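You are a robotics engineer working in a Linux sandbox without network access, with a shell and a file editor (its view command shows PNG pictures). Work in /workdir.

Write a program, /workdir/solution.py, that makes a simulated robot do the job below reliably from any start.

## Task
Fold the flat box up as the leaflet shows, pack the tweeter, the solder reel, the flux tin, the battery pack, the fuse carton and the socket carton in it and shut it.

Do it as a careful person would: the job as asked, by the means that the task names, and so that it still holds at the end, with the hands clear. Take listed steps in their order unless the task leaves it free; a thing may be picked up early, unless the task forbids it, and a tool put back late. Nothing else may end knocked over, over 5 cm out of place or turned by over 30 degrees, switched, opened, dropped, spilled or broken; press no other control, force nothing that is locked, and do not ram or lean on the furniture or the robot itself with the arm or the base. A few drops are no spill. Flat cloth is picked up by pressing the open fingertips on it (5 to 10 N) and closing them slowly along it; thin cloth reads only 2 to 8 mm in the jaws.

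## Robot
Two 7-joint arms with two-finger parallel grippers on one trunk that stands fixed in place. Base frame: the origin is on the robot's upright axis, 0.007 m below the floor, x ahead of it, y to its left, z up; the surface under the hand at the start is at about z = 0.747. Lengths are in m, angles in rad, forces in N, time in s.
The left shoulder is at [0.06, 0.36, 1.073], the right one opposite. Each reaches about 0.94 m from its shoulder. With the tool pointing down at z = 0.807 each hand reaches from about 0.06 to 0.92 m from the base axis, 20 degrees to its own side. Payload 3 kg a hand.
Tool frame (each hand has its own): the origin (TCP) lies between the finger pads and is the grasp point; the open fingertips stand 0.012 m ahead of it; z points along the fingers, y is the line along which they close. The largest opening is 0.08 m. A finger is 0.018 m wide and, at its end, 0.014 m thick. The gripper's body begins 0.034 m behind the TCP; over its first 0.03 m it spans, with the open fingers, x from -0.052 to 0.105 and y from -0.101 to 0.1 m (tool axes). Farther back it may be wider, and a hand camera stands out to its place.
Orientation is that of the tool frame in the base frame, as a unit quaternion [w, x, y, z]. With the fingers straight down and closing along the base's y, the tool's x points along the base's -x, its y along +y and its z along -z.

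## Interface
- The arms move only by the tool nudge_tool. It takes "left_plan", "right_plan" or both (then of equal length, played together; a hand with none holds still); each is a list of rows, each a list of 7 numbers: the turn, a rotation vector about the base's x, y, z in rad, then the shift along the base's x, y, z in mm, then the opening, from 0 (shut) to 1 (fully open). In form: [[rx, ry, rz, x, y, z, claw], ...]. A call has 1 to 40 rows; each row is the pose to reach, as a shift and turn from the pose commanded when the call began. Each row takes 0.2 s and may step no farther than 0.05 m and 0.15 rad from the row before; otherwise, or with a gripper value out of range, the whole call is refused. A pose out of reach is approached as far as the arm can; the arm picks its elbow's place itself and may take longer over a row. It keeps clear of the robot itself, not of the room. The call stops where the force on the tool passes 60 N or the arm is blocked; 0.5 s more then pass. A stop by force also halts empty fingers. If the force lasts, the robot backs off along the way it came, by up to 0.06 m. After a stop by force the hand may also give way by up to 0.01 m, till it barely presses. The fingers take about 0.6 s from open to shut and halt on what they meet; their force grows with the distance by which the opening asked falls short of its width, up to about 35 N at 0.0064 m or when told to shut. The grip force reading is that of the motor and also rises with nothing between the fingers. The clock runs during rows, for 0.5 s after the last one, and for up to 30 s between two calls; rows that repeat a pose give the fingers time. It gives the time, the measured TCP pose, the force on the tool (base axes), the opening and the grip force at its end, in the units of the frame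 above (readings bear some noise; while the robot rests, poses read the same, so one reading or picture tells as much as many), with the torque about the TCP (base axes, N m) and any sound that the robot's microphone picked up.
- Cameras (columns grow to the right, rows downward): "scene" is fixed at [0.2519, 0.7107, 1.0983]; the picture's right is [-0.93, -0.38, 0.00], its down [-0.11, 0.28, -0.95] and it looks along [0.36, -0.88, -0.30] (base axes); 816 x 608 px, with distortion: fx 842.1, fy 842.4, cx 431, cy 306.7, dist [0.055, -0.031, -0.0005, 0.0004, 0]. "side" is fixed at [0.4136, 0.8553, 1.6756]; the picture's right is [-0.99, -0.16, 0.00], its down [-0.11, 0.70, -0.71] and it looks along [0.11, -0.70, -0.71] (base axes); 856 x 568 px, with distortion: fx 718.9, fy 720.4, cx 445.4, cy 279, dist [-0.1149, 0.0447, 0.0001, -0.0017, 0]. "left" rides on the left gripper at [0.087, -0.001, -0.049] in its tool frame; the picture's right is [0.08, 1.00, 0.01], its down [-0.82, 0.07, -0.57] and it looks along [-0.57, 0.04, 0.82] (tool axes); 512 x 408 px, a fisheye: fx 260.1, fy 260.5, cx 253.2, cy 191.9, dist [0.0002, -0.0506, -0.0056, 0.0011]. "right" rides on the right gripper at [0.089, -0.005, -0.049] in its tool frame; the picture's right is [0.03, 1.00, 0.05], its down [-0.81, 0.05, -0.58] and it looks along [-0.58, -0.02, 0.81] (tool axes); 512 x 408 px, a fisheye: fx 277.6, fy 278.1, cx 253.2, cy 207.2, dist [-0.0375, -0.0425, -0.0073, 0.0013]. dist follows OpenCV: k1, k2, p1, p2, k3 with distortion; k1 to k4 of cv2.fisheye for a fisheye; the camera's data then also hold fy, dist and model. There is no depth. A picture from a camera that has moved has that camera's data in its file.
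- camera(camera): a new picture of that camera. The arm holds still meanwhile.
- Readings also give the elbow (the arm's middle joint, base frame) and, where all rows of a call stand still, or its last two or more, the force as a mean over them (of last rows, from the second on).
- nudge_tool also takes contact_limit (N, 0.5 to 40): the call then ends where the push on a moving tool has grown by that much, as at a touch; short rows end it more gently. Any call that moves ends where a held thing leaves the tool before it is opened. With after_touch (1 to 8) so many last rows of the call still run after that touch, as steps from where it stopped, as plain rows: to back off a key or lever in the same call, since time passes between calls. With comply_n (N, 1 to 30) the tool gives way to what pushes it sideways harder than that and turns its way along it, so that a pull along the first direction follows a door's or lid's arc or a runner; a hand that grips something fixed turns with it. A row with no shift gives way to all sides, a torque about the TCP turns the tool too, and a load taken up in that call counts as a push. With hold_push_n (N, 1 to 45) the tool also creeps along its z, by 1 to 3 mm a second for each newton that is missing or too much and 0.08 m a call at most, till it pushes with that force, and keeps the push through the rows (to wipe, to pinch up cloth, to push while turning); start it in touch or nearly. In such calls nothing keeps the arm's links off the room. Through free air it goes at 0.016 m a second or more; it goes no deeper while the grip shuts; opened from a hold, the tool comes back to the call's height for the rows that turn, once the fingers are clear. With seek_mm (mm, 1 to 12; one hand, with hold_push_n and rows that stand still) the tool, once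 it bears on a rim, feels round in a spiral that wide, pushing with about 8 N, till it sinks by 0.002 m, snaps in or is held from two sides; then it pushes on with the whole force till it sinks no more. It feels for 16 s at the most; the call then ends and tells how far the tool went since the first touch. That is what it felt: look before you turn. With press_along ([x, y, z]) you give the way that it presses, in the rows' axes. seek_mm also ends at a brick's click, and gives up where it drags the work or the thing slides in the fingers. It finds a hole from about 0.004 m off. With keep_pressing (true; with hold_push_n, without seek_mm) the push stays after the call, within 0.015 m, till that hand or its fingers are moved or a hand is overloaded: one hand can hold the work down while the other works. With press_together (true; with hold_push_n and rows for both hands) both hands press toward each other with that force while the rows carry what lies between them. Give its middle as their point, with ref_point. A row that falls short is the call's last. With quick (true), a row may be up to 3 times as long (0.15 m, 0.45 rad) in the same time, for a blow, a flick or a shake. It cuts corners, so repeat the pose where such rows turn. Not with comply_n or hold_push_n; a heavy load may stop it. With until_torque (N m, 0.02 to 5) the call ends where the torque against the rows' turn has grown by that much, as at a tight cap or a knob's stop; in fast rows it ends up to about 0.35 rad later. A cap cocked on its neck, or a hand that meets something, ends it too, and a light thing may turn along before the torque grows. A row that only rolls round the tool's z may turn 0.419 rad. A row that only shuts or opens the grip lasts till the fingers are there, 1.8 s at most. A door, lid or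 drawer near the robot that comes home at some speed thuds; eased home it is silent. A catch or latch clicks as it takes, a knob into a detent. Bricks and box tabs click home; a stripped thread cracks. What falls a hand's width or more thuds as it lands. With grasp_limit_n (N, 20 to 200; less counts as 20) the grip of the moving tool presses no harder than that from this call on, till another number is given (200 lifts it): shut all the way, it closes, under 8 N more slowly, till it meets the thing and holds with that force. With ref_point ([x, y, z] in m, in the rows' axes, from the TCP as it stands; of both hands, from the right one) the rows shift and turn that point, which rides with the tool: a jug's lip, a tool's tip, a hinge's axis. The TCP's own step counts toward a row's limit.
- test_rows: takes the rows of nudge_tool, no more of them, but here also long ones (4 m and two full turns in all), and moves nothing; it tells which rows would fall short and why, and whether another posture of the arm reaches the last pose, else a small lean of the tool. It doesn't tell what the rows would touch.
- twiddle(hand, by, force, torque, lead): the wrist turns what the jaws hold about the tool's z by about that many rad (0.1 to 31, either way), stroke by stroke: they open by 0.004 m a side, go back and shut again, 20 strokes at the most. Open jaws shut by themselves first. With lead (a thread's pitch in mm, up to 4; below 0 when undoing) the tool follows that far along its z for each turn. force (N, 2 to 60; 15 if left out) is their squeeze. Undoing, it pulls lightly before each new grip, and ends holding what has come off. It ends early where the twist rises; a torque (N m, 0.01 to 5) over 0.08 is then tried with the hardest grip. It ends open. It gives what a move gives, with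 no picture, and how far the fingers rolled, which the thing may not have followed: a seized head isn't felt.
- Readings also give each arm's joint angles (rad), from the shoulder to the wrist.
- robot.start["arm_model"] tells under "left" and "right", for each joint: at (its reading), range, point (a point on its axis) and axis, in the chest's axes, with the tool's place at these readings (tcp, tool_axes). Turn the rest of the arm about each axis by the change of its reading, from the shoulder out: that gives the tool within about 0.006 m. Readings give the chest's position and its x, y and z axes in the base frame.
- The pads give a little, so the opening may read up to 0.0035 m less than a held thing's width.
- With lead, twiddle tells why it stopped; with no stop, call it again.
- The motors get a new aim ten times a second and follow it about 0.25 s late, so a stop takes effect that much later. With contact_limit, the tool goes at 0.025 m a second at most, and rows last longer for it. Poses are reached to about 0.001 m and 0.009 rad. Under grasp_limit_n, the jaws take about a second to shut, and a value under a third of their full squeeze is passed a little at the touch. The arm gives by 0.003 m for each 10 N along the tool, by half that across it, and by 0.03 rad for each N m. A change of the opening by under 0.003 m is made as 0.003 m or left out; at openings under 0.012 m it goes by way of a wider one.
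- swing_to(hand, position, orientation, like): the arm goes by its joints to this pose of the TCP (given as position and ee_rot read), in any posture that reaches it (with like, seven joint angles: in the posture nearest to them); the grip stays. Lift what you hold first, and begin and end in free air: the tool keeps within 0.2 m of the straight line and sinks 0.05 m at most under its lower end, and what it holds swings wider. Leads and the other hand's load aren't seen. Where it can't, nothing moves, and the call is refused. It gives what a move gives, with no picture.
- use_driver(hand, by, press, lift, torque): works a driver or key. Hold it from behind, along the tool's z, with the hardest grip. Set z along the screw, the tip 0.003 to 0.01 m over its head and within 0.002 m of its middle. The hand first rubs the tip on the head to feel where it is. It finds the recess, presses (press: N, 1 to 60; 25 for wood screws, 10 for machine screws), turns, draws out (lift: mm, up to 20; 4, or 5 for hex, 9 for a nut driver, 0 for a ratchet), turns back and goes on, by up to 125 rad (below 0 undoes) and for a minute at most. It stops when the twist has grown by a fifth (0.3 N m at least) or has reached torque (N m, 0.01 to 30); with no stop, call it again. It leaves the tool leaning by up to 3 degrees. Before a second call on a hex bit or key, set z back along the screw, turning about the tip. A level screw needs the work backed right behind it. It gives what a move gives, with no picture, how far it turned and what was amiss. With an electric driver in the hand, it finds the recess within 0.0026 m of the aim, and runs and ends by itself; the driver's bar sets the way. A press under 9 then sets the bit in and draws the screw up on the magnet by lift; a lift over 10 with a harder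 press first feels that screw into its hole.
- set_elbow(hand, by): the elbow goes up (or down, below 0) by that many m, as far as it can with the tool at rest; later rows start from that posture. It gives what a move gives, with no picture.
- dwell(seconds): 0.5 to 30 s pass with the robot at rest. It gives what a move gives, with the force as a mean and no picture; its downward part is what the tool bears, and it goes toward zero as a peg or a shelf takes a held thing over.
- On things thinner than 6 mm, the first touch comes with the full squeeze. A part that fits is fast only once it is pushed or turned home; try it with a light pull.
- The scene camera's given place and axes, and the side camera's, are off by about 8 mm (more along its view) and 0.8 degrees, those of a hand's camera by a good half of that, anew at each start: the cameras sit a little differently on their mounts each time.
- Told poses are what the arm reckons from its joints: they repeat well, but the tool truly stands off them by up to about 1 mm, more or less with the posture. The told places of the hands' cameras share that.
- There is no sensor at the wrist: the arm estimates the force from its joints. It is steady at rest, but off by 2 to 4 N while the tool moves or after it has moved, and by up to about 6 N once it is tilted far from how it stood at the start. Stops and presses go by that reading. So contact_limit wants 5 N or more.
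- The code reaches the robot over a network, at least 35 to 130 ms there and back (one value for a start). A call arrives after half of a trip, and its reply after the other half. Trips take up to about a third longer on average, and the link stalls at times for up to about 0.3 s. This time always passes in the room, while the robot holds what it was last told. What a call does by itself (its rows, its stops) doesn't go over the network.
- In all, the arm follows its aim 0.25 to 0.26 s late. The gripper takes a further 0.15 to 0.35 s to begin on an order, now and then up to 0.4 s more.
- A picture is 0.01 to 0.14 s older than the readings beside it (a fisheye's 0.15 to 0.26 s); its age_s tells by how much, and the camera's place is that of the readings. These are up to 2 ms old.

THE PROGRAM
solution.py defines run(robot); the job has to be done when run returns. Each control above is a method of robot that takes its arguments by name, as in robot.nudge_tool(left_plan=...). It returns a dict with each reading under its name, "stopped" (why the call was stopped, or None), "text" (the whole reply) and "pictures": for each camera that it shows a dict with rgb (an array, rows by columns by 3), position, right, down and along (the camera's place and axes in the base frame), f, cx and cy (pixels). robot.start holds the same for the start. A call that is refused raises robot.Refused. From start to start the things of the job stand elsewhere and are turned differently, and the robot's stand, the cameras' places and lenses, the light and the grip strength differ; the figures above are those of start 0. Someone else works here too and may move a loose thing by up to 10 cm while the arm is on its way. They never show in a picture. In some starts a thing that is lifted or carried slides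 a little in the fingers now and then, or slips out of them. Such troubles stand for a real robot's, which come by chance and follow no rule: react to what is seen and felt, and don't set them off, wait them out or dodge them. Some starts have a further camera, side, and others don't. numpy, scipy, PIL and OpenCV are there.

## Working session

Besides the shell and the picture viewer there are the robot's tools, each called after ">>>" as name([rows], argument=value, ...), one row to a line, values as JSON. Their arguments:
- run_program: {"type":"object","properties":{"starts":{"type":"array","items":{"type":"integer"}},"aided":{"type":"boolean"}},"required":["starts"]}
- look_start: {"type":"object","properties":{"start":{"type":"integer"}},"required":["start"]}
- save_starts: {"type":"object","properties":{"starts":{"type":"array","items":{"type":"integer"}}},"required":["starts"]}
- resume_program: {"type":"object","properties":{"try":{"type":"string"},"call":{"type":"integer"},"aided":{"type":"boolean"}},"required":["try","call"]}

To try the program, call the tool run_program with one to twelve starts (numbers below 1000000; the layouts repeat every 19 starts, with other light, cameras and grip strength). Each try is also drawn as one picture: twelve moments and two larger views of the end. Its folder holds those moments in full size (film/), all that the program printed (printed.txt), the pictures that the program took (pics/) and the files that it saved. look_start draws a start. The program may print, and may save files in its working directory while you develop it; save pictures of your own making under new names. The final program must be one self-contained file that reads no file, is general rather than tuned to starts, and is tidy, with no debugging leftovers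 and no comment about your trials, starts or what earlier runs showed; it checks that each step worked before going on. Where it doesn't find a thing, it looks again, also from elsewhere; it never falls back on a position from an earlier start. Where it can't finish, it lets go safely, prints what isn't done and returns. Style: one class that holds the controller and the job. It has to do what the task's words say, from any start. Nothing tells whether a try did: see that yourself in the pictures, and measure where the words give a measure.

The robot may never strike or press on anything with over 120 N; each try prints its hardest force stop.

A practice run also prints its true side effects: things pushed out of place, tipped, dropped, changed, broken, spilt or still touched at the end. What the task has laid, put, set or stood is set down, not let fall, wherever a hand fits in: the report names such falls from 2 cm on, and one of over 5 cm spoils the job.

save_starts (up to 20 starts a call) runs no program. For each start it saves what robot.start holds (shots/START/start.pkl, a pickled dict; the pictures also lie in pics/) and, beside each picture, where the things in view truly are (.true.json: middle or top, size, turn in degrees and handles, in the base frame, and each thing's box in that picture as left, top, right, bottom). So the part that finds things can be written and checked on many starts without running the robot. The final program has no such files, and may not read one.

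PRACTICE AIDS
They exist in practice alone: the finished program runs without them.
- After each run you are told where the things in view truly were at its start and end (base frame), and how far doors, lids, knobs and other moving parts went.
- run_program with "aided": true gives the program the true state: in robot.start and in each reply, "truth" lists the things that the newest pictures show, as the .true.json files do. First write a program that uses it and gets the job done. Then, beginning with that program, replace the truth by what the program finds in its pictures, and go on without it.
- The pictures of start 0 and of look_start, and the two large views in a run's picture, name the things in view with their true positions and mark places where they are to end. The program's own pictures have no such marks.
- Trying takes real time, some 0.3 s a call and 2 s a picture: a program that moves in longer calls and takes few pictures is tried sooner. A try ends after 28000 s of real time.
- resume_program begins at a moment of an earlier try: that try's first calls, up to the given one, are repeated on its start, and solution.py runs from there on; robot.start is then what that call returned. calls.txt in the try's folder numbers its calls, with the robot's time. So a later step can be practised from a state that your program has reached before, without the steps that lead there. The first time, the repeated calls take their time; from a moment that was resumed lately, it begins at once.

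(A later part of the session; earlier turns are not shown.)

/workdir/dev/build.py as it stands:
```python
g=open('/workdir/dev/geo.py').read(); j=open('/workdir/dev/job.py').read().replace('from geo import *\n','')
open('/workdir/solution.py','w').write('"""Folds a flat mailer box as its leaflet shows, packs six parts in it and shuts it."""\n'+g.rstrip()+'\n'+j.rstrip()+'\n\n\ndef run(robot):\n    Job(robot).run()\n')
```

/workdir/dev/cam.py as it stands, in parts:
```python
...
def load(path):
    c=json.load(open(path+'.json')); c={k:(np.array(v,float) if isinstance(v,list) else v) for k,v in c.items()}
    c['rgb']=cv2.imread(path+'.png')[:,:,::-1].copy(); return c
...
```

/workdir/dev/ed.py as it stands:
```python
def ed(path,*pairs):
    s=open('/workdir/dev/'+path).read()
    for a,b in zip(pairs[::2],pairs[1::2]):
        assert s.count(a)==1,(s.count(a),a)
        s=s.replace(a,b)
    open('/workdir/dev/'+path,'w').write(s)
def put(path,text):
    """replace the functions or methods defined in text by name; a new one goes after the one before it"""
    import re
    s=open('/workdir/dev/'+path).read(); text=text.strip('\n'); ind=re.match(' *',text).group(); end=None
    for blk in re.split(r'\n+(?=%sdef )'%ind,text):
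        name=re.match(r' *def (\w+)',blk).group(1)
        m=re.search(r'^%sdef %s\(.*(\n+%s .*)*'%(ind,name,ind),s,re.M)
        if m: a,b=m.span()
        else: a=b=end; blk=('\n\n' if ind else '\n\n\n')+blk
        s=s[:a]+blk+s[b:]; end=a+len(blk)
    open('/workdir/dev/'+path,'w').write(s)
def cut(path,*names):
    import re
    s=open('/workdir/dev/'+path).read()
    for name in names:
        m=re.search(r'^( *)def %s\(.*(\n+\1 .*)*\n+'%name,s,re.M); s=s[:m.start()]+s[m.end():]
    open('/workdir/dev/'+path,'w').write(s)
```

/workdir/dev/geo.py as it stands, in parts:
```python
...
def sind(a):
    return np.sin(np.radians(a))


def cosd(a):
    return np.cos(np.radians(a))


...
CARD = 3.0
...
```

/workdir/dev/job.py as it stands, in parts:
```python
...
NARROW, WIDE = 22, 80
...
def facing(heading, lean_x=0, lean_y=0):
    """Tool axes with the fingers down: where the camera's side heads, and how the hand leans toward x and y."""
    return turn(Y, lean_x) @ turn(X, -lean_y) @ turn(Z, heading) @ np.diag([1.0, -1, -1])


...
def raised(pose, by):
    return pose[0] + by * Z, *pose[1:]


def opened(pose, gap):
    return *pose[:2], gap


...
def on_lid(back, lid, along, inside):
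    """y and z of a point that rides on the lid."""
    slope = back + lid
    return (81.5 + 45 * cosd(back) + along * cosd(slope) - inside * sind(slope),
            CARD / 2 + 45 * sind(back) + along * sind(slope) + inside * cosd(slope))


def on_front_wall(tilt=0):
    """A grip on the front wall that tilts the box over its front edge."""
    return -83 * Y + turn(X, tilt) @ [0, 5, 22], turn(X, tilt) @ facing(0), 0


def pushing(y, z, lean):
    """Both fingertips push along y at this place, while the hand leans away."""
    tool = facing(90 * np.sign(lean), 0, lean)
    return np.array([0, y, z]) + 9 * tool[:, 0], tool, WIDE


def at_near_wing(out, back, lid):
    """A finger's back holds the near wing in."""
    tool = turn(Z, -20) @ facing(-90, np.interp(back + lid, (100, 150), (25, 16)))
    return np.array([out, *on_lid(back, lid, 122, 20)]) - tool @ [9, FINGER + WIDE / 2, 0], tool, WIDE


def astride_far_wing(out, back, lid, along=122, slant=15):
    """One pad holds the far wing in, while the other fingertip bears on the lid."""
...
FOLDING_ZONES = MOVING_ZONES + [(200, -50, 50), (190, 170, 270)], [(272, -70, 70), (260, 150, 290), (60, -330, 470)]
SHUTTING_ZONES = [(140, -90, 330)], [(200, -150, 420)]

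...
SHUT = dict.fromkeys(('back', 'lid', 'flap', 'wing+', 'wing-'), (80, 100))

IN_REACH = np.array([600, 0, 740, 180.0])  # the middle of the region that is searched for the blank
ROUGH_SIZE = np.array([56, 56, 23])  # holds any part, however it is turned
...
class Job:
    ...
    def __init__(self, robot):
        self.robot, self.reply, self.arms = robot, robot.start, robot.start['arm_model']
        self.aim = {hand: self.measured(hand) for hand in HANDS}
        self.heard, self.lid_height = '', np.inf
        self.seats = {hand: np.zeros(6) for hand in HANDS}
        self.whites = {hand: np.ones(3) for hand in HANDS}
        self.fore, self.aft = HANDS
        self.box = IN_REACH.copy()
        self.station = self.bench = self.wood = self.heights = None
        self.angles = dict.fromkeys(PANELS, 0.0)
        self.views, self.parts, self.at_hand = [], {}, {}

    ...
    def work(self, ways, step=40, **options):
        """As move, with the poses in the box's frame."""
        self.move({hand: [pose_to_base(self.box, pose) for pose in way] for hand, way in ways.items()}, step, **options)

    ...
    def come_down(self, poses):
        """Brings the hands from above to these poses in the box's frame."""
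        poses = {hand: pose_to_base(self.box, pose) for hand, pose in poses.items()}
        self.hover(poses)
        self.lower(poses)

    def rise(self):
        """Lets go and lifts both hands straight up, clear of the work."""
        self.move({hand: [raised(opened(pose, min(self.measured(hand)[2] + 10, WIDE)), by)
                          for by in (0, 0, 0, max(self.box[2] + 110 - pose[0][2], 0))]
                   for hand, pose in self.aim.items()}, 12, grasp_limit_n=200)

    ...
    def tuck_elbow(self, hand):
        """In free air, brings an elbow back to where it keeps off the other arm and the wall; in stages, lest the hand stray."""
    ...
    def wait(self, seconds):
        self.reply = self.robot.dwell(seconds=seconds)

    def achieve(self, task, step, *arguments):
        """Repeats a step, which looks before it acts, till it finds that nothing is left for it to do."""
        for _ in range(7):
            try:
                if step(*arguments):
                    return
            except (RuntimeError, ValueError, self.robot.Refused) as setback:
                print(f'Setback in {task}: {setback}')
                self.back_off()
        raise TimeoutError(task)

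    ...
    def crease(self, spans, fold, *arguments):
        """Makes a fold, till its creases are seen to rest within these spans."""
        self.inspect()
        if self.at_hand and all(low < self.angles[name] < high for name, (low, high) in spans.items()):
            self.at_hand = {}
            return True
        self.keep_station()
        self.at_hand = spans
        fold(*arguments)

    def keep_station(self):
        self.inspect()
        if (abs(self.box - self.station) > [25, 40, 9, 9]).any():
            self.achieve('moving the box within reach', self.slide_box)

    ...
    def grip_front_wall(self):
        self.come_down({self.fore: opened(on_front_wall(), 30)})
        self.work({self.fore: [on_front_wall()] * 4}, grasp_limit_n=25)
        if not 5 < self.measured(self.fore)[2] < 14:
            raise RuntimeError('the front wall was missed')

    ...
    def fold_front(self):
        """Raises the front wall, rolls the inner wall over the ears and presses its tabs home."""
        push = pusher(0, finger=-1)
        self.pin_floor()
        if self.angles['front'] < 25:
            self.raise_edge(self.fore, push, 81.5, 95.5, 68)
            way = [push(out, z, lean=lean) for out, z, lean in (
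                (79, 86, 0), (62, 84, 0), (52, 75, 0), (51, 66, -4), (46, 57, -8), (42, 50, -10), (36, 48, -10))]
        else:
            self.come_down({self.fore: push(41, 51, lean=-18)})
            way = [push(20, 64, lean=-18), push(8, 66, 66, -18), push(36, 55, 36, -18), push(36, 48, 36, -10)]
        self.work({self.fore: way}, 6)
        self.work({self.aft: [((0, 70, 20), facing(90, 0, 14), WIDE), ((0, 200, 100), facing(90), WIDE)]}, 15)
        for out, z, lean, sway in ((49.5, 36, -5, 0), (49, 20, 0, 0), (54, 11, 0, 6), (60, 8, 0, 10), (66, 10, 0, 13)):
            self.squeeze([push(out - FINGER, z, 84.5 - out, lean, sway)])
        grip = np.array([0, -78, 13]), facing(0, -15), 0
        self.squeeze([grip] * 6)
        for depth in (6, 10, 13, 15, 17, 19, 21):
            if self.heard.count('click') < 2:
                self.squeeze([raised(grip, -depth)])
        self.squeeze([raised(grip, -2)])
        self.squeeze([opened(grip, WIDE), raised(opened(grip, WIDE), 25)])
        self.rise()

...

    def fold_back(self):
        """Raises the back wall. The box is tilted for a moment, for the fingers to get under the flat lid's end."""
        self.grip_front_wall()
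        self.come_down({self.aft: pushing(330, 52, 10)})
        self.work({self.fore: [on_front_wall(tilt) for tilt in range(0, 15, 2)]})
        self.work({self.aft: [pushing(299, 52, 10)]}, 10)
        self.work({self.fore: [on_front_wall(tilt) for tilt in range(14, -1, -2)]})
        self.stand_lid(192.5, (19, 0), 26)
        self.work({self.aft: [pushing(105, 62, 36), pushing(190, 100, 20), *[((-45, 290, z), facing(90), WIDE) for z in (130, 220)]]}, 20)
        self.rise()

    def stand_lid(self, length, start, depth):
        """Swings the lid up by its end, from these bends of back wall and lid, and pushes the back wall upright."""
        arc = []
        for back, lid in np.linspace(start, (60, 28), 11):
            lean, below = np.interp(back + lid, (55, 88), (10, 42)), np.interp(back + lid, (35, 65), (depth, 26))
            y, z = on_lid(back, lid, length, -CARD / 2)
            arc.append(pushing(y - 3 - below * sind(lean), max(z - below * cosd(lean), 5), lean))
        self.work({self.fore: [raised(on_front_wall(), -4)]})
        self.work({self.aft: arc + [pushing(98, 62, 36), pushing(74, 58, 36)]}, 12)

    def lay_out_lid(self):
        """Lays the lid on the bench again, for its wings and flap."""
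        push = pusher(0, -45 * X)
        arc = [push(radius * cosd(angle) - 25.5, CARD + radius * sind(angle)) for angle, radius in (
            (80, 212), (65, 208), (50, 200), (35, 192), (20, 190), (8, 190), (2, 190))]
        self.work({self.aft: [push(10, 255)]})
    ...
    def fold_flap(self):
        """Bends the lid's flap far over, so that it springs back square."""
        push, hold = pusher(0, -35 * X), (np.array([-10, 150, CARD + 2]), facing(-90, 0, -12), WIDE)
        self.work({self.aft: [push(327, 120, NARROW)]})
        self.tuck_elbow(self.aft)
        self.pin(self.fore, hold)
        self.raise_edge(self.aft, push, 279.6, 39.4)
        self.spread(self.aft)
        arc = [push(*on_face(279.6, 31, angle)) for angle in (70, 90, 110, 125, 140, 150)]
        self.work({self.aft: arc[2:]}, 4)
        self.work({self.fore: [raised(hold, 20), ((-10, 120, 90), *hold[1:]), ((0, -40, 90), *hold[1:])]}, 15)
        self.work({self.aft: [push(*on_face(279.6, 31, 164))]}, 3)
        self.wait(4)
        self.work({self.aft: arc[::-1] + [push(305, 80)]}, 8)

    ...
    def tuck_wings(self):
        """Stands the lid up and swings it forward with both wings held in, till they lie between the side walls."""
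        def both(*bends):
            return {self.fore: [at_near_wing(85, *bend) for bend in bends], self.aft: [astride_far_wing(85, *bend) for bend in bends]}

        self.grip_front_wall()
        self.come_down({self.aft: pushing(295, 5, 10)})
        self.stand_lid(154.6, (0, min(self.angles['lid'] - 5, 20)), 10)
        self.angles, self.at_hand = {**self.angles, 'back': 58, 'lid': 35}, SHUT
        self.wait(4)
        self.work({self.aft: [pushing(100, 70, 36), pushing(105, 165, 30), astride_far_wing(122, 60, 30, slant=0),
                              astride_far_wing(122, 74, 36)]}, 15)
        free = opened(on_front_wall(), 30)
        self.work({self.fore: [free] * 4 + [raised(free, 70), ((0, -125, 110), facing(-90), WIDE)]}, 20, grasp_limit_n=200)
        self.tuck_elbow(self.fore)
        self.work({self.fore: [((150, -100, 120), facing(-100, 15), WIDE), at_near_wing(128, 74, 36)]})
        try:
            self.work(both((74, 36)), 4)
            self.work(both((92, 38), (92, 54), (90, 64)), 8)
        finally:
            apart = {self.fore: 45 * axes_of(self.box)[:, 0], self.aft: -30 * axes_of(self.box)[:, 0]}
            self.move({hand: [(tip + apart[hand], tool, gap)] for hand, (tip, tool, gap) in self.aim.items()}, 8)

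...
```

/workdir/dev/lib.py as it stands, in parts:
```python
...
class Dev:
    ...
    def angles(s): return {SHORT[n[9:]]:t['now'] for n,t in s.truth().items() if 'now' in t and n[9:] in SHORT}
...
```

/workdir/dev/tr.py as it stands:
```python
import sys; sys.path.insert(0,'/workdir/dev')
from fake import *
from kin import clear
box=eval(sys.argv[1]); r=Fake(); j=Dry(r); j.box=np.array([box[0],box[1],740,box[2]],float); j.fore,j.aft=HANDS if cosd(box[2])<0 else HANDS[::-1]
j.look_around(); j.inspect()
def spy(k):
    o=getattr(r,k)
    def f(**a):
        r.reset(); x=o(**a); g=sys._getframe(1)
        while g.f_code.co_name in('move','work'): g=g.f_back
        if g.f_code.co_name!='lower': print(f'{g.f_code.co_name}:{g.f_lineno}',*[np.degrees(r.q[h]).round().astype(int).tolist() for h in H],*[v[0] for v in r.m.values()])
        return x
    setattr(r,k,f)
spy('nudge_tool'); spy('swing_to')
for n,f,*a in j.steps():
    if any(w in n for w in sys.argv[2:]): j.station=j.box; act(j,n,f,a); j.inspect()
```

```bash
cd /workdir/dev; ./L 069_start6 266 296 | sed 's/l\[-\?[01] -78 22\] f\[[^]]*\] g9//' | grep -v "g30"; cut -c1-150 ../runs/069_start6/rep.txt ../runs/070_start13/rep.txt; ./L 070_start13 240 270 | sed 's/l\[[^]]*\] f\[[^]]*\]//; s/b\[[^]]*\] y-\?[0-9]*//'
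```

```text
266 grip_front_wall:612  b[-0 1 1] y0
267 grip_front_wall:612  b[-0 1 1] y0
268 hover:220 r[0 339 94] f[0 -1 2] b[-0 1 1] y0
271 fold_back:682 l[-0 -79 22] f[1 0 2] g9 b[-0 -0 3] y0 t2 ba=2
272 fold_back:682 l[-0 -80 22] f[-0 1 0] g9 b[-0 1 9] y0 t6 ba=8
273 fold_back:682 l[-0 -83 22] f[-1 1 2] g9 b[-0 -1 15] y0 t9 ba=14
274 fold_back:682 l[0 -83 23] f[-0 1 0] g9 b[-0 -1 21] y0 t13 ba=21
275 fold_back:683 r[-0 309 50] f[2 3 1] b[-1 -4 20] y0 t13
276 fold_back:684 l[-1 -84 23] f[1 -5 1] g9 b[-1 -4 18] y0 t11
277 fold_back:684 l[-1 -82 23] f[-1 -2 1] g9 b[-0 -1 12] y0 t7 li=5 ba=17
278 fold_back:684 l[-1 -80 22] f[-1 -1 1] g9 b[-0 -0 7] y0 t4 li=8 ba=14
279 fold_back:684  b[1 -0 1] y0 li=10 ba=11
280 stand_lid:696  b[-0 1 1] y0
281 stand_lid:697  r[-0 299 74] f[1 1 1] b[-0 1 1] y0 li=14 fl=2 ba=14
282 stand_lid:697  r[0 271 120] f[2 1 1] b[-0 1 2] y0 t1 li=21 ba=21
283 stand_lid:697  r[1 233 157] f[1 -0 -0] b[-0 1 2] y0 t1 li=30 ba=26
284 stand_lid:697  r[0 183 185] f[1 -0 1] b[-0 1 2] y0 t1 li=35 ba=36
285 stand_lid:697  r[0 127 202] f[2 -0 0] b[-0 1 2] y0 t1 ba=51
286 stand_lid:697 l[-1 -77 22] f[0 0 10] g9 r[-0 106 57] f[0 1 5] b[-0 1 1] y0 li=87 ba=35
287 stand_lid:697 l[-2 -85 22] f[-1 -18 12] g9 r[-2 93 58] f[2 27 19] b[-2 -7 1] y0 li=88 ba=39
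288 fold_back:686  r[-0 198 97] f[0 -2 2] b[-1 -1 1] y0 li=47 ba=25
289 fold_back:686  r[-45 290 220] f[0 -1 1] b[-1 -1 1] y0
290 rise:232 l[0 -79 110] f[0 -0 1] g19 r[-45 290 220] f[1 -1 2] b[-1 0 1] y0
514 848s #10 0.00 b[-1. 0. 1.] y1 to=77/95 in=102/90 li=53/51 ba=23/23
  ! 260 fold_front ['heard: click, click']
269 424s #7 0.97 b[1. 2. 1.] y-0 fe-=90/90 in=99/90 to=80/92 s+=89/87 fr=90/85 fe+=90/85 s-=89/88
240 fold_front:656  r[-1 -95 47] f[-0 -6 14]  in=18 to=58
241 fold_front:656  r[-1 -94 46] f[2 -15 18] g79  fe-=106 in=21
242 fold_front:657  r[-2 -88 46] f[-2 -5 14]  to=59
243 fold_front:657  r[-2 -88 45] f[-3 -4 12]  to=62 s+=83 fe+=107
244 fold_front:659 r[-1 -66 36] f[-2 -1 4] g35  fe-=90 in=16 to=95 s+=90 fr=91 fe+=92 s-=90
245 fold_front:659 r[-1 -65 22] f[-2 0 6] g35  in=36 to=98
246 fold_front:659 r[-1 -69 12] f[-2 -3 4] g31  in=53 to=96 fr=88 fe+=90
247 fold_front:659 r[-1 -70 11] f[-0 1 7] g24  in=62
248 fold_front:659 r[-0 -75 12] f[-3 -1 4] g21  in=77 to=86
249 fold_front:661 r[-1 -78 13] f[-3 -0 1] g9  in=110 to=71 s+=88 fr=90 s-=88
250 fold_front:661 r[-0 -78 13] f[-3 -0 1] g9 
251 fold_front:661 r[-0 -78 13] f[-3 -1 1] g9 
252 fold_front:661 r[-0 -78 13] f[-3 -1 1] g9 
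253 fold_front:661 r[-0 -78 13] f[-3 -0 1] g9 
254 fold_front:661 r[-0 -78 13] f[-2 -1 1] g9 
255 fold_front:664 r[-1 -78 12] f[0 -2 14] g9 
256 fold_front:664 r[-1 -78 12] f[4 -3 24] g9 
257 fold_front:664 r[-1 -78 12] f[7 -4 32] g9 
258 fold_front:664 r[-2 -78 12] f[9 -5 37] g9 
259 fold_front:664 r[-2 -78 12] f[9 -4 42] g9  in=108 to=73
260 fold_front:664 r[-2 -77 11] f[9 -6 45] g9  in=100 to=80
261 fold_front:665 r[-0 -78 12] f[-3 0 2] g9 
262 fold_front:666 r[-0 -78 13] f[-2 -0 1] 
263 fold_front:666 r[0 -78 38] f[-2 -2 -0] 
264 rise:232  r[-0 -78 110] f[-1 -1 -1] 
```

```bash
cd /workdir/dev; python - <<'E'
from ed import *
put('job.py','''
    def stand_lid(self, length, start, depth):
        """Swings the lid up by its end, from these bends of back wall and lid, and pushes the back wall upright.

        The fingers draw back whenever they go down, since a downward drag would bend the lid's crease instead.
        """
        arc = []
        for back, lid in np.linspace(start, (60, 28), 11):
            lean, below = np.interp(back + lid, (55, 88), (10, 42)), np.interp(back + lid, (35, 65), (depth, 26))
            y, z = on_lid(back, lid, length, -CARD / 2)
            arc.append(pushing(y - 3 - below * sind(lean), max(z - below * cosd(lean), 5), lean))
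        strokes = [pushing(*at, 36) for at in ((150, 58), (110, 78), (85, 82), (68, 78), (92, 74), (104, 57), (75, 61))]
        self.work({self.fore: [raised(on_front_wall(), -4)]})
        self.work({self.aft: [*arc, raised(arc[-1], -52), *strokes]}, 12)
''')
ed('job.py','(6, 10, 13, 15, 17, 19, 21)','(6, 10, 13, 15, 17, 19, 21, 23)')
E
./R 063_start6/261:10:15:1;  sed -i 's/range(7):\n            try/X/' job.py; python - <<'E'
from ed import *
ed('job.py','''        for _ in range(7):
            try:
                if step''','''        for _ in range(ATTEMPTS):
            try:
                if step''','IN_REACH = np','ATTEMPTS = 7\nIN_REACH = np')
E
sed -i 's/^def run(robot):/def run(robot):\n    job.ATTEMPTS=3/' R; ./R 063_start6/261:10:15:1; python tr.py "(509,30,180)" shut | sed -n '8,16p'
```

```text
stand_lid:702 [-12, 36, 36, 129, -47, 29, 62] [16, 27, 16, 130, 77, 25, -133] 47 86 39 0 -308
tuck_wings:784 [-12, 36, 36, 129, -47, 29, 62] [31, 28, 1, 104, 1, 53, -73] 67 43 37 0 -307
tuck_wings:787 [-45, 33, 67, 135, -49, 42, -32] [31, 28, 1, 104, 1, 53, -73] 30 3 39 0 -246
tuck_elbow:251 [-19, 17, 41, 138, -21, 31, -50] [31, 28, 1, 104, 1, 53, -73] 999 999 999 0 0
tuck_wings:789 [-43, -12, 95, 158, -32, 2, -24] [31, 28, 1, 104, 1, 53, -73] 108 44 7 0 -246
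tuck_wings:791 [-65, -12, 113, 154, -28, 1, -32] [32, 23, 2, 111, 1, 50, -71] 32 50 17 0 -252
tuck_wings:792 [-103, -14, 144, 159, -23, -6, -44] [35, 40, 4, 93, 5, 59, -62] 29 51 15 0 -248
tuck_wings:795 [-83, -14, 130, 165, -19, -8, -41] [34, 44, 3, 86, 5, 62, -63] 41 80 9 0 -203
tuck_flap:799 [-83, -14, 130, 165, -19, -8, -41] [36, 33, -2, 111, 2, 36, -57] 84 65 9 0 -221
```

>>> resume_program(try="063_start6", call=261, aided=true)

```text
start 6: the program ran to its end; ended at 813 s after 286 calls; force stops 1, the hardest at 60 N; side effects: none; picture: runs/071_start6/film.png
truly, at the start (base frame, m): flat box middle [0.477, -0.091, 0.751], turned 160.0 degrees; tweeter middle [0.518, -0.49, 0.761], turned -19.0 degrees; flat box inside top [0.476, -0.092, 0.753], turned 160.0 degrees; solder reel middle [0.521, 0.14, 0.759], turned 51.0 degrees; flux tin middle [0.355, -0.452, 0.758], turned -35.0 degrees; battery pack middle [0.656, 0.144, 0.758], turned -45.0 degrees; fuse carton middle [0.471, 0.292, 0.759], turned -41.0 degrees; socket carton middle [0.631, -0.309, 0.76], turned 160.0 degrees; flat box wall top middle [0.522, 0.032, 0.751], turned to -0.0 degrees (shut 90.0, open 0.0); flat box inner wall middle [0.53, 0.055, 0.751], turned to 0.0 degrees (shut 90.0, open 0.0); flat box front wall middle [0.513, 0.007, 0.751], turned to -0.0 degrees (shut 90.0, open 0.0); flat box right front ear middle [0.402, 0.051, 0.751], turned to -0.0 degrees (shut 90.0, open 0.0); flat box left lid wing middle [0.508, -0.322, 0.751], turned to 0.0 degrees (shut 90.0, open 0.0); flat box lid middle [0.406, -0.281, 0.751], turned to -0.0 degrees (shut 90.0, open 0.0); flat box lid flap middle [0.374, -0.37, 0.751], turned to 0.0 degrees (shut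 90.0, open 0.0); flat box right side middle [0.365, -0.049, 0.751], turned to 0.0 degrees (shut 90.0, open 0.0)
truly, at the end (base frame, m): flat box middle [0.432, 0.057, 0.751], turned 176.0 degrees; tweeter middle [0.518, -0.49, 0.761], turned -19.0 degrees; flat box inside top [0.432, 0.055, 0.753], turned 176.0 degrees; solder reel middle [0.587, 0.245, 0.759], turned 55.0 degrees; flux tin middle [0.563, -0.412, 0.758], turned -26.0 degrees; battery pack middle [0.665, 0.284, 0.758], turned -7.0 degrees; fuse carton middle [0.476, 0.304, 0.759], turned -8.0 degrees; socket carton middle [0.631, -0.309, 0.76], turned 160.0 degrees; flat box wall top middle [0.438, 0.135, 0.797], turned to 79.0 degrees (shut 90.0, open 0.0); flat box lid flap middle [0.412, -0.224, 0.803], turned to 63.4 degrees (shut 90.0, open 0.0); flat box inner wall middle [0.437, 0.131, 0.775], turned to 99.9 degrees (shut 90.0, open 0.0); flat box front wall middle [0.438, 0.139, 0.774], turned to 89.5 degrees (shut 90.0, open 0.0); flat box left lid wing middle [0.52, -0.151, 0.785], turned to 55.4 degrees (shut 90.0, open 0.0); flat box left side middle [0.529, 0.05, 0.774], turned to 88.7 degrees (shut 90.0, open 0.0); flat box lid middle [0.418, -0.144, 0.77], turned to 6.1 degrees (shut 90.0, open 0.0); flat box right lid wing middle [0.316, -0.137, 0.784], turned to 52.2 degrees (shut 90.0, open 0.0)
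truly, parts that move: flat box wall top turns from 90 (shut) to 0 (open) degrees: -0 at the start, -0 to 79.7 on the way, 79 at the end; flat box inner wall turns from 90 (shut) to 0 (open) degrees: 0 at the start, 0 to 101.3 on the way, 99.9 at the end; flat box front wall turns from 90 (shut) to 0 (open) degrees: -0 at the start, -0 to 90.5 on the way, 89.5 at the end; flat box right front ear turns from 90 (shut) to 0 (open) degrees: -0 at the start, -0 to -0 on the way, -0 at the end; flat box left lid wing turns from 90 (shut) to 0 (open) degrees: 0 at the start, 0 to 105.7 on the way, 55.4 at the end; flat box lid turns from 90 (shut) to 0 (open) degrees: -0 at the start, -0.5 to 82 on the way, 6.1 at the end; flat box lid flap turns from 90 (shut) to 0 (open) degrees: 0 at the start, 0 to 113 on the way, 63.4 at the end; flat box right side turns from 90 (shut) to 0 (open) degrees: 0 at the start, 0 to 88.7 on the way, 88.7 at the end
Setback in folding the flap: stopped in row 3 (left hand): the force on the tool passed its limit at 60 N (the readings are from after the stop); the commanded pose is now the measured one
```

```bash
cd /workdir/dev; cut -c1-150 ../runs/071_start6/rep.txt; ./L 071_start6 290 400 | grep "stand_lid\|lay_out\|fold_back:69" | sed 's/l\[-\?[01] -78 22\] f\[[^]]*\] g9//; s/b\[[^]]*\] y-\?[0-9]*//; s/ [a-z_]*:/ /' | grep "=" | head -60
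```

```text
319 514s #10 0.84 b[-0. 1. 1.] y-0 li=38/38 ba=25/25
343 551s #11 0.95 b[0. 2. 1.] y0 li=7/8 ba=3/2
400 618s #12 0.93 b[-0. 1. 1.] y0 w+=52/52
494 745s #13 0.88 b[1. 2. 1.] y0 w-=56/55
  ! 540 fold_flap ['stopped in row 3 (left hand): the force on the tool passed its limit at 60 N (the readings']
547 813s #14 0.91 b[1. 2. 1.] y0 fl=63/101
292 702  r[1 299 74] f[-0 0 1]  li=14 fl=2 ba=14
293 702  r[0 286 98] f[0 2 0]  li=17 ba=18
294 702  r[0 271 120] f[2 1 1]  li=20 ba=21
295 702  r[-0 253 139] f[0 -1 1]  li=24 ba=24
296 702  r[-0 233 157] f[2 0 0]  li=27 ba=29
297 702  r[0 209 172] f[0 0 1]  li=30 ba=33
298 702  r[0 183 185] f[2 0 2]  t1 ba=39
299 702  r[-0 156 194] f[1 -1 1]  t1 ba=47
300 702  r[0 127 202] f[1 -1 3]  t1 ba=55
301 702  r[-0 99 208] f[-0 0 3]  t1 ba=63
302 702  r[-0 99 156] f[0 -1 2]  li=63 ba=38
303 702 l[-1 -77 22] f[1 -1 11] g9 r[0 157 53] f[1 -1 2]  li=44 ba=32
304 702 l[-1 -77 22] f[-0 -1 10] g9 r[-0 117 73] f[-0 0 1]  li=51 ba=45
305 702  r[-0 93 77] f[0 -0 1]  li=62 ba=56
306 702 l[-1 -80 22] f[1 -6 12] g9 r[-0 80 76] f[1 13 10]  li=64 ba=62
307 702 l[-1 -79 22] f[-1 -5 12] g9 r[0 99 69] f[1 -0 4]  li=75 ba=44
308 702 l[-1 -79 22] f[-1 -5 12] g9 r[-0 112 53] f[0 -0 5]  li=82 ba=33
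309 702 l[-2 -82 22] f[-1 -13 12] g9 r[-1 91 61] f[4 19 18]  li=73 ba=54
328 711 l[-0 -77 48] f[5 -2 24] r[-45 157 157] f[2 -1 1]  li=34 ba=23
329 711 l[-0 -77 48] f[6 -2 24] r[-45 186 113] f[1 -0 1]  li=26 ba=14
330 711 l[-0 -77 48] f[5 -1 24] r[-44 207 68] f[2 1 2]  li=16 ba=8
331 711 l[-0 -77 48] f[5 -1 24] r[-44 216 29] f[1 -1 1]  li=10 ba=-0
332 711 l[-0 -77 48] f[5 -1 23] r[-45 218 10] f[1 -1 1]  li=3
333 712 l[-0 -77 48] f[5 -1 23] r[-45 218 3] f[3 0 7]  li=0
335 714 l[-0 -77 48] f[4 -2 23] r[-45 216 29] f[2 -2 0]  li=6 ba=3
```

```bash
cd /workdir/dev; ./L 071_start6 404 446 | sed 's/b\[[^]]*\] y-\?[0-9]*//; s/ [a-z_]*:/ /; s/ g22//' | awk 'NR%2==0 || /=/' | tail -18; echo; ./L 071_start6 531 541 | sed 's/ [a-z_]*:/ /'
```

```text
408 415 l[-166 -155 5] f[-0 -0 1] g30 
410 431 l[-146 -294 37] f[1 1 0] g30 
414 441 l[-146 -293 95] f[-1 -0 0] g42 
424 221 l[0 -78 95] f[-1 -1 1] g30 
428 613 l[-1 -78 22] f[0 1 2] g9 
430 613 l[-1 -78 22] f[0 1 2] g9 
432 233 l[0 -78 110] f[-0 -0 -0] g19 r[-47 246 240] f[1 -1 1] 
441 221 l[99 208 94] f[1 -0 3] 
444 540 l[99 208 5] f[0 -3 20]  t5 li=1
445 543 l[99 209 4] f[2 -6 32]  t5

531 570 l[-11 146 4] f[3 -15 25] r[-31 333 4] f[3 18 11] g21 b[-0 -2 11] y1 t6
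532 575 l[-11 146 4] f[3 -15 25] r[-36 331 5] f[2 20 12] g21 b[-0 -2 11] y1 t6
533 575 l[-11 146 4] f[2 -14 24] r[-36 331 6] f[2 21 12] g21 b[-0 -2 11] y1 t6 fl=36
534 575 l[-11 146 4] f[3 -14 24] r[-36 328 10] f[2 16 12] g21 b[-0 -2 11] y1 t6 fl=44
535 575 l[-11 146 4] f[3 -14 24] r[-36 325 13] f[2 5 2] g22 b[-0 -2 11] y1 t6 fl=50
536 575 l[-12 147 5] f[2 -12 24] r[-36 325 17] f[1 4 0] g22 b[-0 -2 8] y0 t5
537 575 l[-11 147 5] f[2 -11 25] r[-35 323 21] f[1 3 -0] g22 b[-0 -1 8] y0 t5 fl=53
538 238 l[-11 148 4] f[1 -11 24] r[-35 324 21] f[1 6 -0] g79 b[-0 -1 11] y0 t6 fl=113
539 726 l[-11 148 5] f[2 -12 26] r[-35 325 29] f[1 4 -0] g79 b[-0 -1 8] y0 t5 li=3 fl=107
540 726 r[-35 318 28] f[1 1 3] g79 b[0 -8 9] y1 t6 li=0
541 233 l[-12 147 109] f[0 0 -1] r[-35 318 109] f[0 -0 -0] g79 b[3 -27 1] y1 li=6 fl=63
```

```bash
cd /workdir/dev; awk '$1>=340&&$1<=403' ../runs/071_start6/log.txt | sed 's/ [a-z_]*:/ /; s/ g22//; s/ g80//g; s/\[ /[/g' | awk '{match($0,/b\[.*\] y-?[0-9]*/); k=substr($0,RSTART,RLENGTH); if(k!=p) print; p=k}' | cut -c1-130 | tail -22; python -c "
import pickle
for n in (343,400,494):
    D=pickle.load(open(f'../runs/071_start6/{n}.pkl','rb')); print(D['box'].round(),D['station'].round())"
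```

```text
342 549s 251 b[-0 1 1] y-0
344 554s 587 l[149 150 90] f[0 -1 1] r[-149 290 90] f[2 -1 1] b[0 2 1] y0
350 563s 217 r[-99 232 12] f[1 -1 1] b[0 2 7] y0 t4 li=2
351 564s 540 r[-99 232 5] f[5 -1 24] b[0 2 10] y0 t5
359 573s 570 l[152 187 1] f[15 -3 2] g21 r[-101 233 5] f[1 1 29] b[-3 2 9] y0 t5
360 574s 570 l[150 187 0] f[14 -5 1] g21 r[-102 233 5] f[-2 1 29] b[-5 2 9] y-1 t5
363 577s 570 l[149 197 1] f[10 0 -3] g21 r[-102 233 5] f[-2 1 28] b[-7 2 8] y-1 t5 w+=10
366 580s 570 l[149 186 0] f[10 -4 -1] g21 r[-103 233 5] f[-2 0 28] g79 b[-8 2 8] y-1 t4
369 583s 570 l[147 191 -0] f[12 -6 -3] g21 r[-103 233 5] f[-2 1 29] g79 b[-7 2 8] y-1 t4
371 585s 570 l[147 196 1] f[8 0 -0] r[-103 233 5] f[-3 2 28] g79 b[-10 1 8] y-1 t4 li=1 w+=18
372 586s 570 l[146 192 1] f[8 0 -0] g21 r[-103 233 5] f[-3 1 28] g79 b[-10 1 8] y-2 t4
373 587s 570 l[147 188 0] f[9 -0 -1] g21 r[-103 233 5] f[-3 1 27] g79 b[-11 1 8] y-2 t4
374 588s 570 l[147 187 0] f[6 -6 -1] r[-103 233 5] f[-3 0 29] g79 b[-10 1 8] y-1 t4
376 589s 570 l[145 186 1] f[10 -5 -0] g21 r[-103 233 5] f[-3 1 28] g79 b[-9 1 8] y-1 t4 w+=22
379 592s 570 l[144 197 1] f[9 -2 0] r[-104 233 5] f[-5 0 24] g79 b[-14 1 7] y-2 t4 w+=26
393 608s 594 l[151 192 54] f[-1 -0 -0] r[-98 232 61] f[1 -2 0] b[-13 -0 1] y-2 li=6
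401 622s 365 l[-27 -139 130] f[1 2 2] r[-48 366 250] f[0 -1 1] b[-0 1 1] y0
[450.  27. 750. 171.] [429.  30. 750. 176.]
[463.  26. 750. 169.] [429.  30. 750. 176.]
[433.  30. 750. 175.] [429.  30. 750. 176.]
```

```bash
cd /workdir/dev; python - <<'E'
from ed import *
cut('job.py','stand_lid')
put('job.py','''
def pushing(y, z, lean, x=0):
    """The fingertips push along y at this place, while the hand leans away."""
    tool = facing(90 * np.sign(lean), 0, lean)
    return np.array([x, y, z]) + 9 * tool[:, 0], tool, WIDE


def at_lid_end(slope, length, depth):
    """A finger bears the lid's end at this slope. It must not drag downward, which would bend the lid and not the back wall."""
    lid, lean = np.interp(slope, (0, 60, 117), (0, 28, 35)), np.interp(slope, (60, 117), (10, 20))
    y, z = on_lid(slope - lid, lid, length, -CARD / 2)
    slant = min(lean, 90 - slope)
    return pushing(y - 3 - depth * sind(slant), max(z - depth * cosd(slant), 5), lean, -85)
''')
put('job.py','''
    def fold_back(self):
        """Raises the back wall. The box is tilted for a moment, for a finger to get under the flat lid's end."""
        arc = [at_lid_end(slope, 192.5, 26) for slope in range(27, 118, 9)]
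        self.grip_front_wall()
        self.come_down({self.aft: pushing(330, 52, 10, -85)})
        self.work({self.fore: [on_front_wall(tilt) for tilt in range(0, 15, 2)]})
        self.work({self.aft: arc[:1]}, 10)
        self.work({self.fore: [on_front_wall(tilt) for tilt in range(14, -1, -2)] + [raised(on_front_wall(), -4)]})
        self.work({self.aft: arc}, 12)
        self.work({self.aft: arc[:1:-1] + [raised(arc[2], 100)]}, 20)
        self.rise()
''')
ed('job.py','''        self.come_down({self.aft: pushing(295, 5, 10)})
        self.stand_lid(154.6, (0, min(self.angles['lid'] - 5, 20)), 10)
        self.angles, self.at_hand = {**self.angles, 'back': 58, 'lid': 35}, SHUT
        self.wait(4)
        self.work({self.aft: [pushing(100, 70, 36), pushing(105, 165, 30), astride_far_wing(122, 60, 30, slant=0),
                              astride_far_wing(122, 74, 36)]}, 15)
        free = opened(on_front_wall(), 30)
        self.work({self.fore: [free] * 4 + [raised(free, 70), ((0, -125, 110), facing(-90), WIDE)]}, 20, grasp_limit_n=200)
        self.tuck_elbow(self.fore)
        self.work({self.fore: [((150, -100, 120), facing(-100, 15), WIDE), at_near_wing(128, 74, 36)]})
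''','''        self.come_down({self.aft: pushing(295, 5, 10, -85)})
        self.work({self.fore: [raised(on_front_wall(), -4)]})
        self.work({self.aft: [at_lid_end(slope, 154.6, 12) for slope in range(9, 118, 9)]}, 12)
        self.angles, self.at_hand = {**self.angles, 'back': 50, 'lid': 25}, SHUT
        self.wait(4)
        self.work({self.aft: [at_lid_end(slope, 154.6, 12) for slope in range(108, 44, -9)]}, 20)
        self.work({self.aft: [at_lid_end(slope, 154.6, 30) for slope in range(45, 91, 9)] + [astride_far_wing(122, 68, 30)]}, 12)
        free = opened(on_front_wall(), 30)
        self.work({self.fore: [free] * 4 + [raised(free, 50), ((0, -150, 110), facing(-90), WIDE)]}, 20, grasp_limit_n=200)
        self.tuck_elbow(self.fore)
        self.work({self.fore: [((150, -100, 120), facing(-100, 15), WIDE), at_near_wing(128, 74, 34)],
                   self.aft: [astride_far_wing(122, 68, 30), astride_far_wing(122, 74, 34)]})
''','both((74, 36))','both((74, 34))',
"self.work({self.aft: arc[2:]}, 4)","self.work({self.aft: [push(292, 22), *arc]}, 4)",
'''        if self.at_hand and all(low < self.angles[name] < high for name, (low, high) in spans.items()):
            self.at_hand = {}
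            return True
        self.keep_station()
        self.at_hand = spans
        fold(*arguments)
''','''        made, self.made = self.made, False
        if made and all(low < self.angles[name] < high for name, (low, high) in spans.items()):
            self.at_hand = {}
            return True
        self.keep_station()
        self.at_hand = spans
        fold(*arguments)
        self.made = True
''',"self.heard, self.lid_height = '', np.inf","self.heard, self.made, self.lid_height = '', False, np.inf")
E
python fake.py "[(429,30,180),(469,30,186),(509,30,174),(561,30,180),(509,-80,0)]" shut "back wall"; ./R 063_start6/261:10:99:2
```

```text
left 95 [-11.   1. -20.] [19, 23, 7, 125, -5, 33, 30] [-20, 33, 46, 123, -38, 40, 52]
swings 8 11.543148362716153
he back wall
ting the lid link=[17, 16, 30, 25, 40]@tuck_flap:803 jm=[6, 14, 14, 16, 10]@tuck_wings:787
```

>>> resume_program(try="063_start6", call=261, aided=true)

```text
start 6: the program ran to its end; ended at 598 s after 103 calls; force stops 0; side effects: none; picture: runs/072_start6/film.png
truly, at the start (base frame, m): flat box middle [0.477, -0.091, 0.751], turned 160.0 degrees; tweeter middle [0.518, -0.49, 0.761], turned -19.0 degrees; flat box inside top [0.476, -0.092, 0.753], turned 160.0 degrees; solder reel middle [0.521, 0.14, 0.759], turned 51.0 degrees; flux tin middle [0.355, -0.452, 0.758], turned -35.0 degrees; battery pack middle [0.656, 0.144, 0.758], turned -45.0 degrees; fuse carton middle [0.471, 0.292, 0.759], turned -41.0 degrees; socket carton middle [0.631, -0.309, 0.76], turned 160.0 degrees; flat box wall top middle [0.522, 0.032, 0.751], turned to -0.0 degrees (shut 90.0, open 0.0); flat box inner wall middle [0.53, 0.055, 0.751], turned to 0.0 degrees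 (shut 90.0, open 0.0); flat box front wall middle [0.513, 0.007, 0.751], turned to -0.0 degrees (shut 90.0, open 0.0); flat box right front ear middle [0.402, 0.051, 0.751], turned to -0.0 degrees (shut 90.0, open 0.0); flat box left lid wing middle [0.508, -0.322, 0.751], turned to 0.0 degrees (shut 90.0, open 0.0); flat box lid middle [0.406, -0.281, 0.751], turned to -0.0 degrees (shut 90.0, open 0.0); flat box lid flap middle [0.374, -0.37, 0.751], turned to 0.0 degrees (shut 90.0, open 0.0); flat box right side middle [0.365, -0.049, 0.751], turned to 0.0 degrees (shut 90.0, open 0.0)
truly, at the end (base frame, m): flat box middle [0.452, 0.025, 0.751], turned 172.0 degrees; tweeter middle [0.518, -0.49, 0.761], turned -19.0 degrees; flat box inside top [0.452, 0.023, 0.753], turned 172.0 degrees; solder reel middle [0.587, 0.245, 0.759], turned 55.0 degrees; flux tin middle [0.563, -0.412, 0.758], turned -26.0 degrees; battery pack middle [0.656, 0.144, 0.758], turned -45.0 degrees; fuse carton middle [0.476, 0.304, 0.759], turned -8.0 degrees; socket carton middle [0.631, -0.309, 0.76], turned 160.0 degrees; flat box wall top middle [0.464, 0.102, 0.797], turned to 78.8 degrees (shut 90.0, open 0.0); flat box inner wall middle [0.463, 0.099, 0.775], turned to 100.1 degrees (shut 90.0, open 0.0); flat box front wall middle [0.464, 0.106, 0.774], turned to 89.5 degrees (shut 90.0, open 0.0); flat box left side middle [0.548, 0.01, 0.774], turned to 88.7 degrees (shut 90.0, open 0.0); flat box right side middle [0.356, 0.039, 0.774], turned to 88.7 degrees (shut 90.0, open 0.0); flat box lid flap middle [0.413, -0.239, 0.852], turned to 1.3 degrees (shut 90.0, open 0.0); flat box right back ear middle [0.37, -0.041, 0.774], turned to 91.7 degrees (shut 90.0, open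 0.0); flat box left back ear middle [0.512, -0.063, 0.774], turned to 90.6 degrees (shut 90.0, open 0.0)
truly, parts that move: flat box wall top turns from 90 (shut) to 0 (open) degrees: -0 at the start, -0 to 80 on the way, 78.8 at the end; flat box inner wall turns from 90 (shut) to 0 (open) degrees: 0 at the start, 0 to 102.9 on the way, 100.1 at the end; flat box front wall turns from 90 (shut) to 0 (open) degrees: -0 at the start, -0 to 90.5 on the way, 89.5 at the end; flat box right front ear turns from 90 (shut) to 0 (open) degrees: -0 at the start, -0 to -0 on the way, -0 at the end; flat box left lid wing turns from 90 (shut) to 0 (open) degrees: 0 at the start, 0 to 0.1 on the way, 0.1 at the end; flat box lid turns from 90 (shut) to 0 (open) degrees: -0 at the start, -0.5 to 78.2 on the way, 32 at the end; flat box lid flap turns from 90 (shut) to 0 (open) degrees: 0 at the start, 0 to 2.3 on the way, 1.3 at the end; flat box right side turns from 90 (shut) to 0 (open) degrees: 0 at the start, 0 to 88.7 on the way, 88.7 at the end
raising the back wall
```

```bash
cd /workdir/dev; cut -c1-150 ../runs/072_start6/rep.txt; ./L 072_start6 274 325 | grep "fold_back" | sed 's/l\[-\?[01] -78 22\] f\[[^]]*\] g9//; s/ [a-z_]*:/ /' | grep "=" | head -60
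```

```text
364 598s #10 0.00 b[0. 1. 1.] y1 li=32/33 ba=3/2
274 694 l[-0 -83 22] f[-0 1 1] g9 b[0 -2 21] y0 t13 ba=20
275 695 l[-0 -89 22] f[1 -12 2] g9 r[-85 303 73] f[-1 12 5] b[-1 -9 17] y0 t11 to=78 in=103 li=4
276 696 l[-0 -88 22] f[1 -11 1] g10 r[-85 301 73] f[0 10 4] b[-1 -8 14] y0 t9 li=7 ba=17
277 696 l[-1 -85 22] f[1 -9 1] g10 b[-0 -6 8] y0 t5 li=11 ba=14
279 696 l[-0 -80 22] f[2 -5 1] g9 b[-1 -2 1] y0 li=13 fl=2 ba=12
281 697 l[-1 -79 22] f[4 -6 11] g9 r[-85 283 102] f[-0 2 3] b[-1 -2 1] y0 li=22
282 697  r[-85 236 151] f[1 -0 0] b[-1 -1 2] y0 li=39 ba=16
283 697 l[-2 -78 22] f[1 -2 11] g9 r[-85 175 187] f[1 -0 0] b[-2 0 2] y0 t1 to=79 in=101 li=53 ba=22
284 697 l[-2 -78 22] f[1 -1 11] g9 r[-84 113 203] f[2 0 1] b[-2 0 2] y0 li=73
285 697 l[-2 -78 22] f[1 -1 11] g9 r[-85 49 201] f[1 -1 3] b[-2 0 1] y0 ba=3
290 698 l[-2 -78 22] f[1 -2 12] g9 r[-85 236 151] f[1 -2 3] b[-2 0 1] y0 li=28
308 694 l[0 -80 22] f[-0 -0 1] g9 b[0 -0 10] y-0 t6 ba=-1
309 694 l[0 -81 22] f[-0 2 2] g9 b[1 -1 15] y-0 t9 ba=-4
310 694 l[-0 -83 23] f[2 1 2] g9 b[-0 -2 21] y-0 t13 ba=-7
311 695 r[-85 299 71] f[1 -1 1] b[-0 -2 21] y-0 t13 ba=24
312 696 l[-1 -83 22] f[0 -0 2] g9 b[-0 -2 18] y-0 t12 ba=22
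313 696 l[-1 -81 22] f[-0 -0 1] g9 b[-0 -1 12] y-0 t8 li=31 ba=17
314 696 l[0 -80 22] f[-0 -0 2] g9 b[0 -0 6] y-0 t4 li=35 ba=12
315 696  b[0 1 1] y-0 li=39 ba=7
317 697  r[-85 283 101] f[0 -1 1] b[-1 1 1] y-0 li=32 ba=6
318 697  r[-85 237 151] f[2 1 2] b[-1 1 1] y-0 li=47 ba=9
319 697  r[-84 176 188] f[1 0 0] b[-1 1 1] y-0 li=62 ba=14
320 697  r[-85 112 204] f[2 -1 2] b[-1 1 1] y-0 li=78
321 697  r[-84 49 201] f[1 0 0] b[-1 1 1] y-0 ba=3
```

```bash
cd /workdir/dev; python - <<'E'
from ed import *
put('job.py','''
def at_lid_end(slope, length, depth):
    """A finger bears the lid's end at this slope. It must not drag downward, which would bend the lid and not the back wall."""
    lid, slant = np.interp(slope, (0, 60, 117), (0, 24, 35)), min(18, 90 - slope)
    y, z = on_lid(slope - lid, lid, length, -CARD / 2)
    return pushing(y - 3 - depth * sind(slant), max(z - depth * cosd(slant), 10), 18, -100)
''')
ed('job.py',"at_lid_end(slope, 192.5, 26) for","at_lid_end(slope, 192.5, 31 - slope / 8) for",
"pushing(330, 52, 10, -85)","pushing(330, 57, 18, -100)",
"self.work({self.aft: arc[:1]}, 10)","self.work({self.aft: [pushing(295, 57, 18, -100)]}, 10)",
"pushing(295, 5, 10, -85)","pushing(300, 10, 18, -100)",
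'''        self.work({self.aft: [at_lid_end(slope, 154.6, 12) for slope in range(9, 118, 9)]}, 12)
''','''        self.work({self.aft: arc}, 12)
''',"[at_lid_end(slope, 154.6, 12) for slope in range(108, 44, -9)]","arc[:4:-1]",
'''astride_far_wing(85, *bend) for bend in bends]}

''','''astride_far_wing(85, *bend) for bend in bends]}

        arc = [at_lid_end(slope, 154.6, 17 - slope / 24) for slope in range(0, 118, 9)]
''',"SHUTTING_ZONES = [(140,","SHUTTING_ZONES = [(150,")
E
python fake.py "[(429,30,180),(469,30,186),(509,30,174),(561,30,180),(509,-80,0)]" shut "back wall"; ./R 063_start6/261:10:99:2
```

```text
left 95 [-11.   1. -20.] [19, 23, 7, 125, -5, 33, 30] [-20, 33, 46, 123, -38, 40, 52]
swings 8 14.114892706021221
he back wall
ting the lid link=[15, 15, 29, 25, 36]@tuck_flap:803 jm=[6, 14, 14, 16, 10]@tuck_wings:787
```

>>> resume_program(try="063_start6", call=261, aided=true)

```text
start 6: the program ran to its end; ended at 979 s after 353 calls; force stops 0; side effects: none; picture: runs/073_start6/film.png
truly, at the start (base frame, m): flat box middle [0.477, -0.091, 0.751], turned 160.0 degrees; tweeter middle [0.518, -0.49, 0.761], turned -19.0 degrees; flat box inside top [0.476, -0.092, 0.753], turned 160.0 degrees; solder reel middle [0.521, 0.14, 0.759], turned 51.0 degrees; flux tin middle [0.355, -0.452, 0.758], turned -35.0 degrees; battery pack middle [0.656, 0.144, 0.758], turned -45.0 degrees; fuse carton middle [0.471, 0.292, 0.759], turned -41.0 degrees; socket carton middle [0.631, -0.309, 0.76], turned 160.0 degrees; flat box wall top middle [0.522, 0.032, 0.751], turned to -0.0 degrees (shut 90.0, open 0.0); flat box inner wall middle [0.53, 0.055, 0.751], turned to 0.0 degrees (shut 90.0, open 0.0); flat box front wall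 middle [0.513, 0.007, 0.751], turned to -0.0 degrees (shut 90.0, open 0.0); flat box right front ear middle [0.402, 0.051, 0.751], turned to -0.0 degrees (shut 90.0, open 0.0); flat box left lid wing middle [0.508, -0.322, 0.751], turned to 0.0 degrees (shut 90.0, open 0.0); flat box lid middle [0.406, -0.281, 0.751], turned to -0.0 degrees (shut 90.0, open 0.0); flat box lid flap middle [0.374, -0.37, 0.751], turned to 0.0 degrees (shut 90.0, open 0.0); flat box right side middle [0.365, -0.049, 0.751], turned to 0.0 degrees (shut 90.0, open 0.0)
truly, at the end (base frame, m): flat box middle [0.431, 0.035, 0.751], turned 176.0 degrees; tweeter middle [0.379, -0.002, 0.764], turned 51.0 degrees; flat box inside top [0.431, 0.034, 0.753], turned 176.0 degrees; solder reel middle [0.587, 0.245, 0.759], turned 55.0 degrees; flux tin middle [0.563, -0.412, 0.758], turned -26.0 degrees; battery pack middle [0.664, 0.284, 0.758], turned -6.0 degrees; fuse carton middle [0.476, 0.304, 0.759], turned -8.0 degrees; socket carton middle [0.631, -0.309, 0.76], turned 160.0 degrees; flat box left side middle [0.528, 0.028, 0.774], turned to 88.7 degrees (shut 90.0, open 0.0); flat box wall top middle [0.437, 0.114, 0.797], turned to 79.7 degrees (shut 90.0, open 0.0); flat box left back ear middle [0.497, -0.048, 0.774], turned to 90.5 degrees (shut 90.0, open 0.0); flat box inner wall middle [0.437, 0.11, 0.775], turned to 99.2 degrees (shut 90.0, open 0.0); flat box front wall middle [0.437, 0.117, 0.774], turned to 89.4 degrees (shut 90.0, open 0.0); flat box lid flap middle [0.41, -0.236, 0.802], turned to 95.2 degrees (shut 90.0, open 0.0); flat box right front ear middle [0.369, 0.119, 0.774], turned to 89.6 degrees (shut 90.0, open 0.0); flat box back wall middle [0.423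, -0.069, 0.754], turned to 6.4 degrees (shut 90.0, open 0.0)
truly, parts that move: flat box wall top turns from 90 (shut) to 0 (open) degrees: -0 at the start, -0 to 80.1 on the way, 79.7 at the end; flat box inner wall turns from 90 (shut) to 0 (open) degrees: 0 at the start, 0 to 100.7 on the way, 99.2 at the end; flat box front wall turns from 90 (shut) to 0 (open) degrees: -0 at the start, -0 to 90.5 on the way, 89.4 at the end; flat box right front ear turns from 90 (shut) to 0 (open) degrees: -0 at the start, -0 to 89.6 on the way, 89.6 at the end; flat box left lid wing turns from 90 (shut) to 0 (open) degrees: 0 at the start, 0 to 105.8 on the way, 55.6 at the end; flat box lid turns from 90 (shut) to 0 (open) degrees: -0 at the start, -0.5 to 26.2 on the way, 4.1 at the end; flat box lid flap turns from 90 (shut) to 0 (open) degrees: 0 at the start, 0 to 161.4 on the way, 95.2 at the end; flat box right side turns from 90 (shut) to 0 (open) degrees: 0 at the start, 0 to 88.8 on the way, 88.7 at the end
Setback in packing the tweeter: stopped in row 5 (left hand): the force on the tool changed by as much as was asked; the commanded pose now lies on the row's line, as far along as the tool got
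Setback in packing the tweeter: the tweeter was not found
packing the tweeter
```

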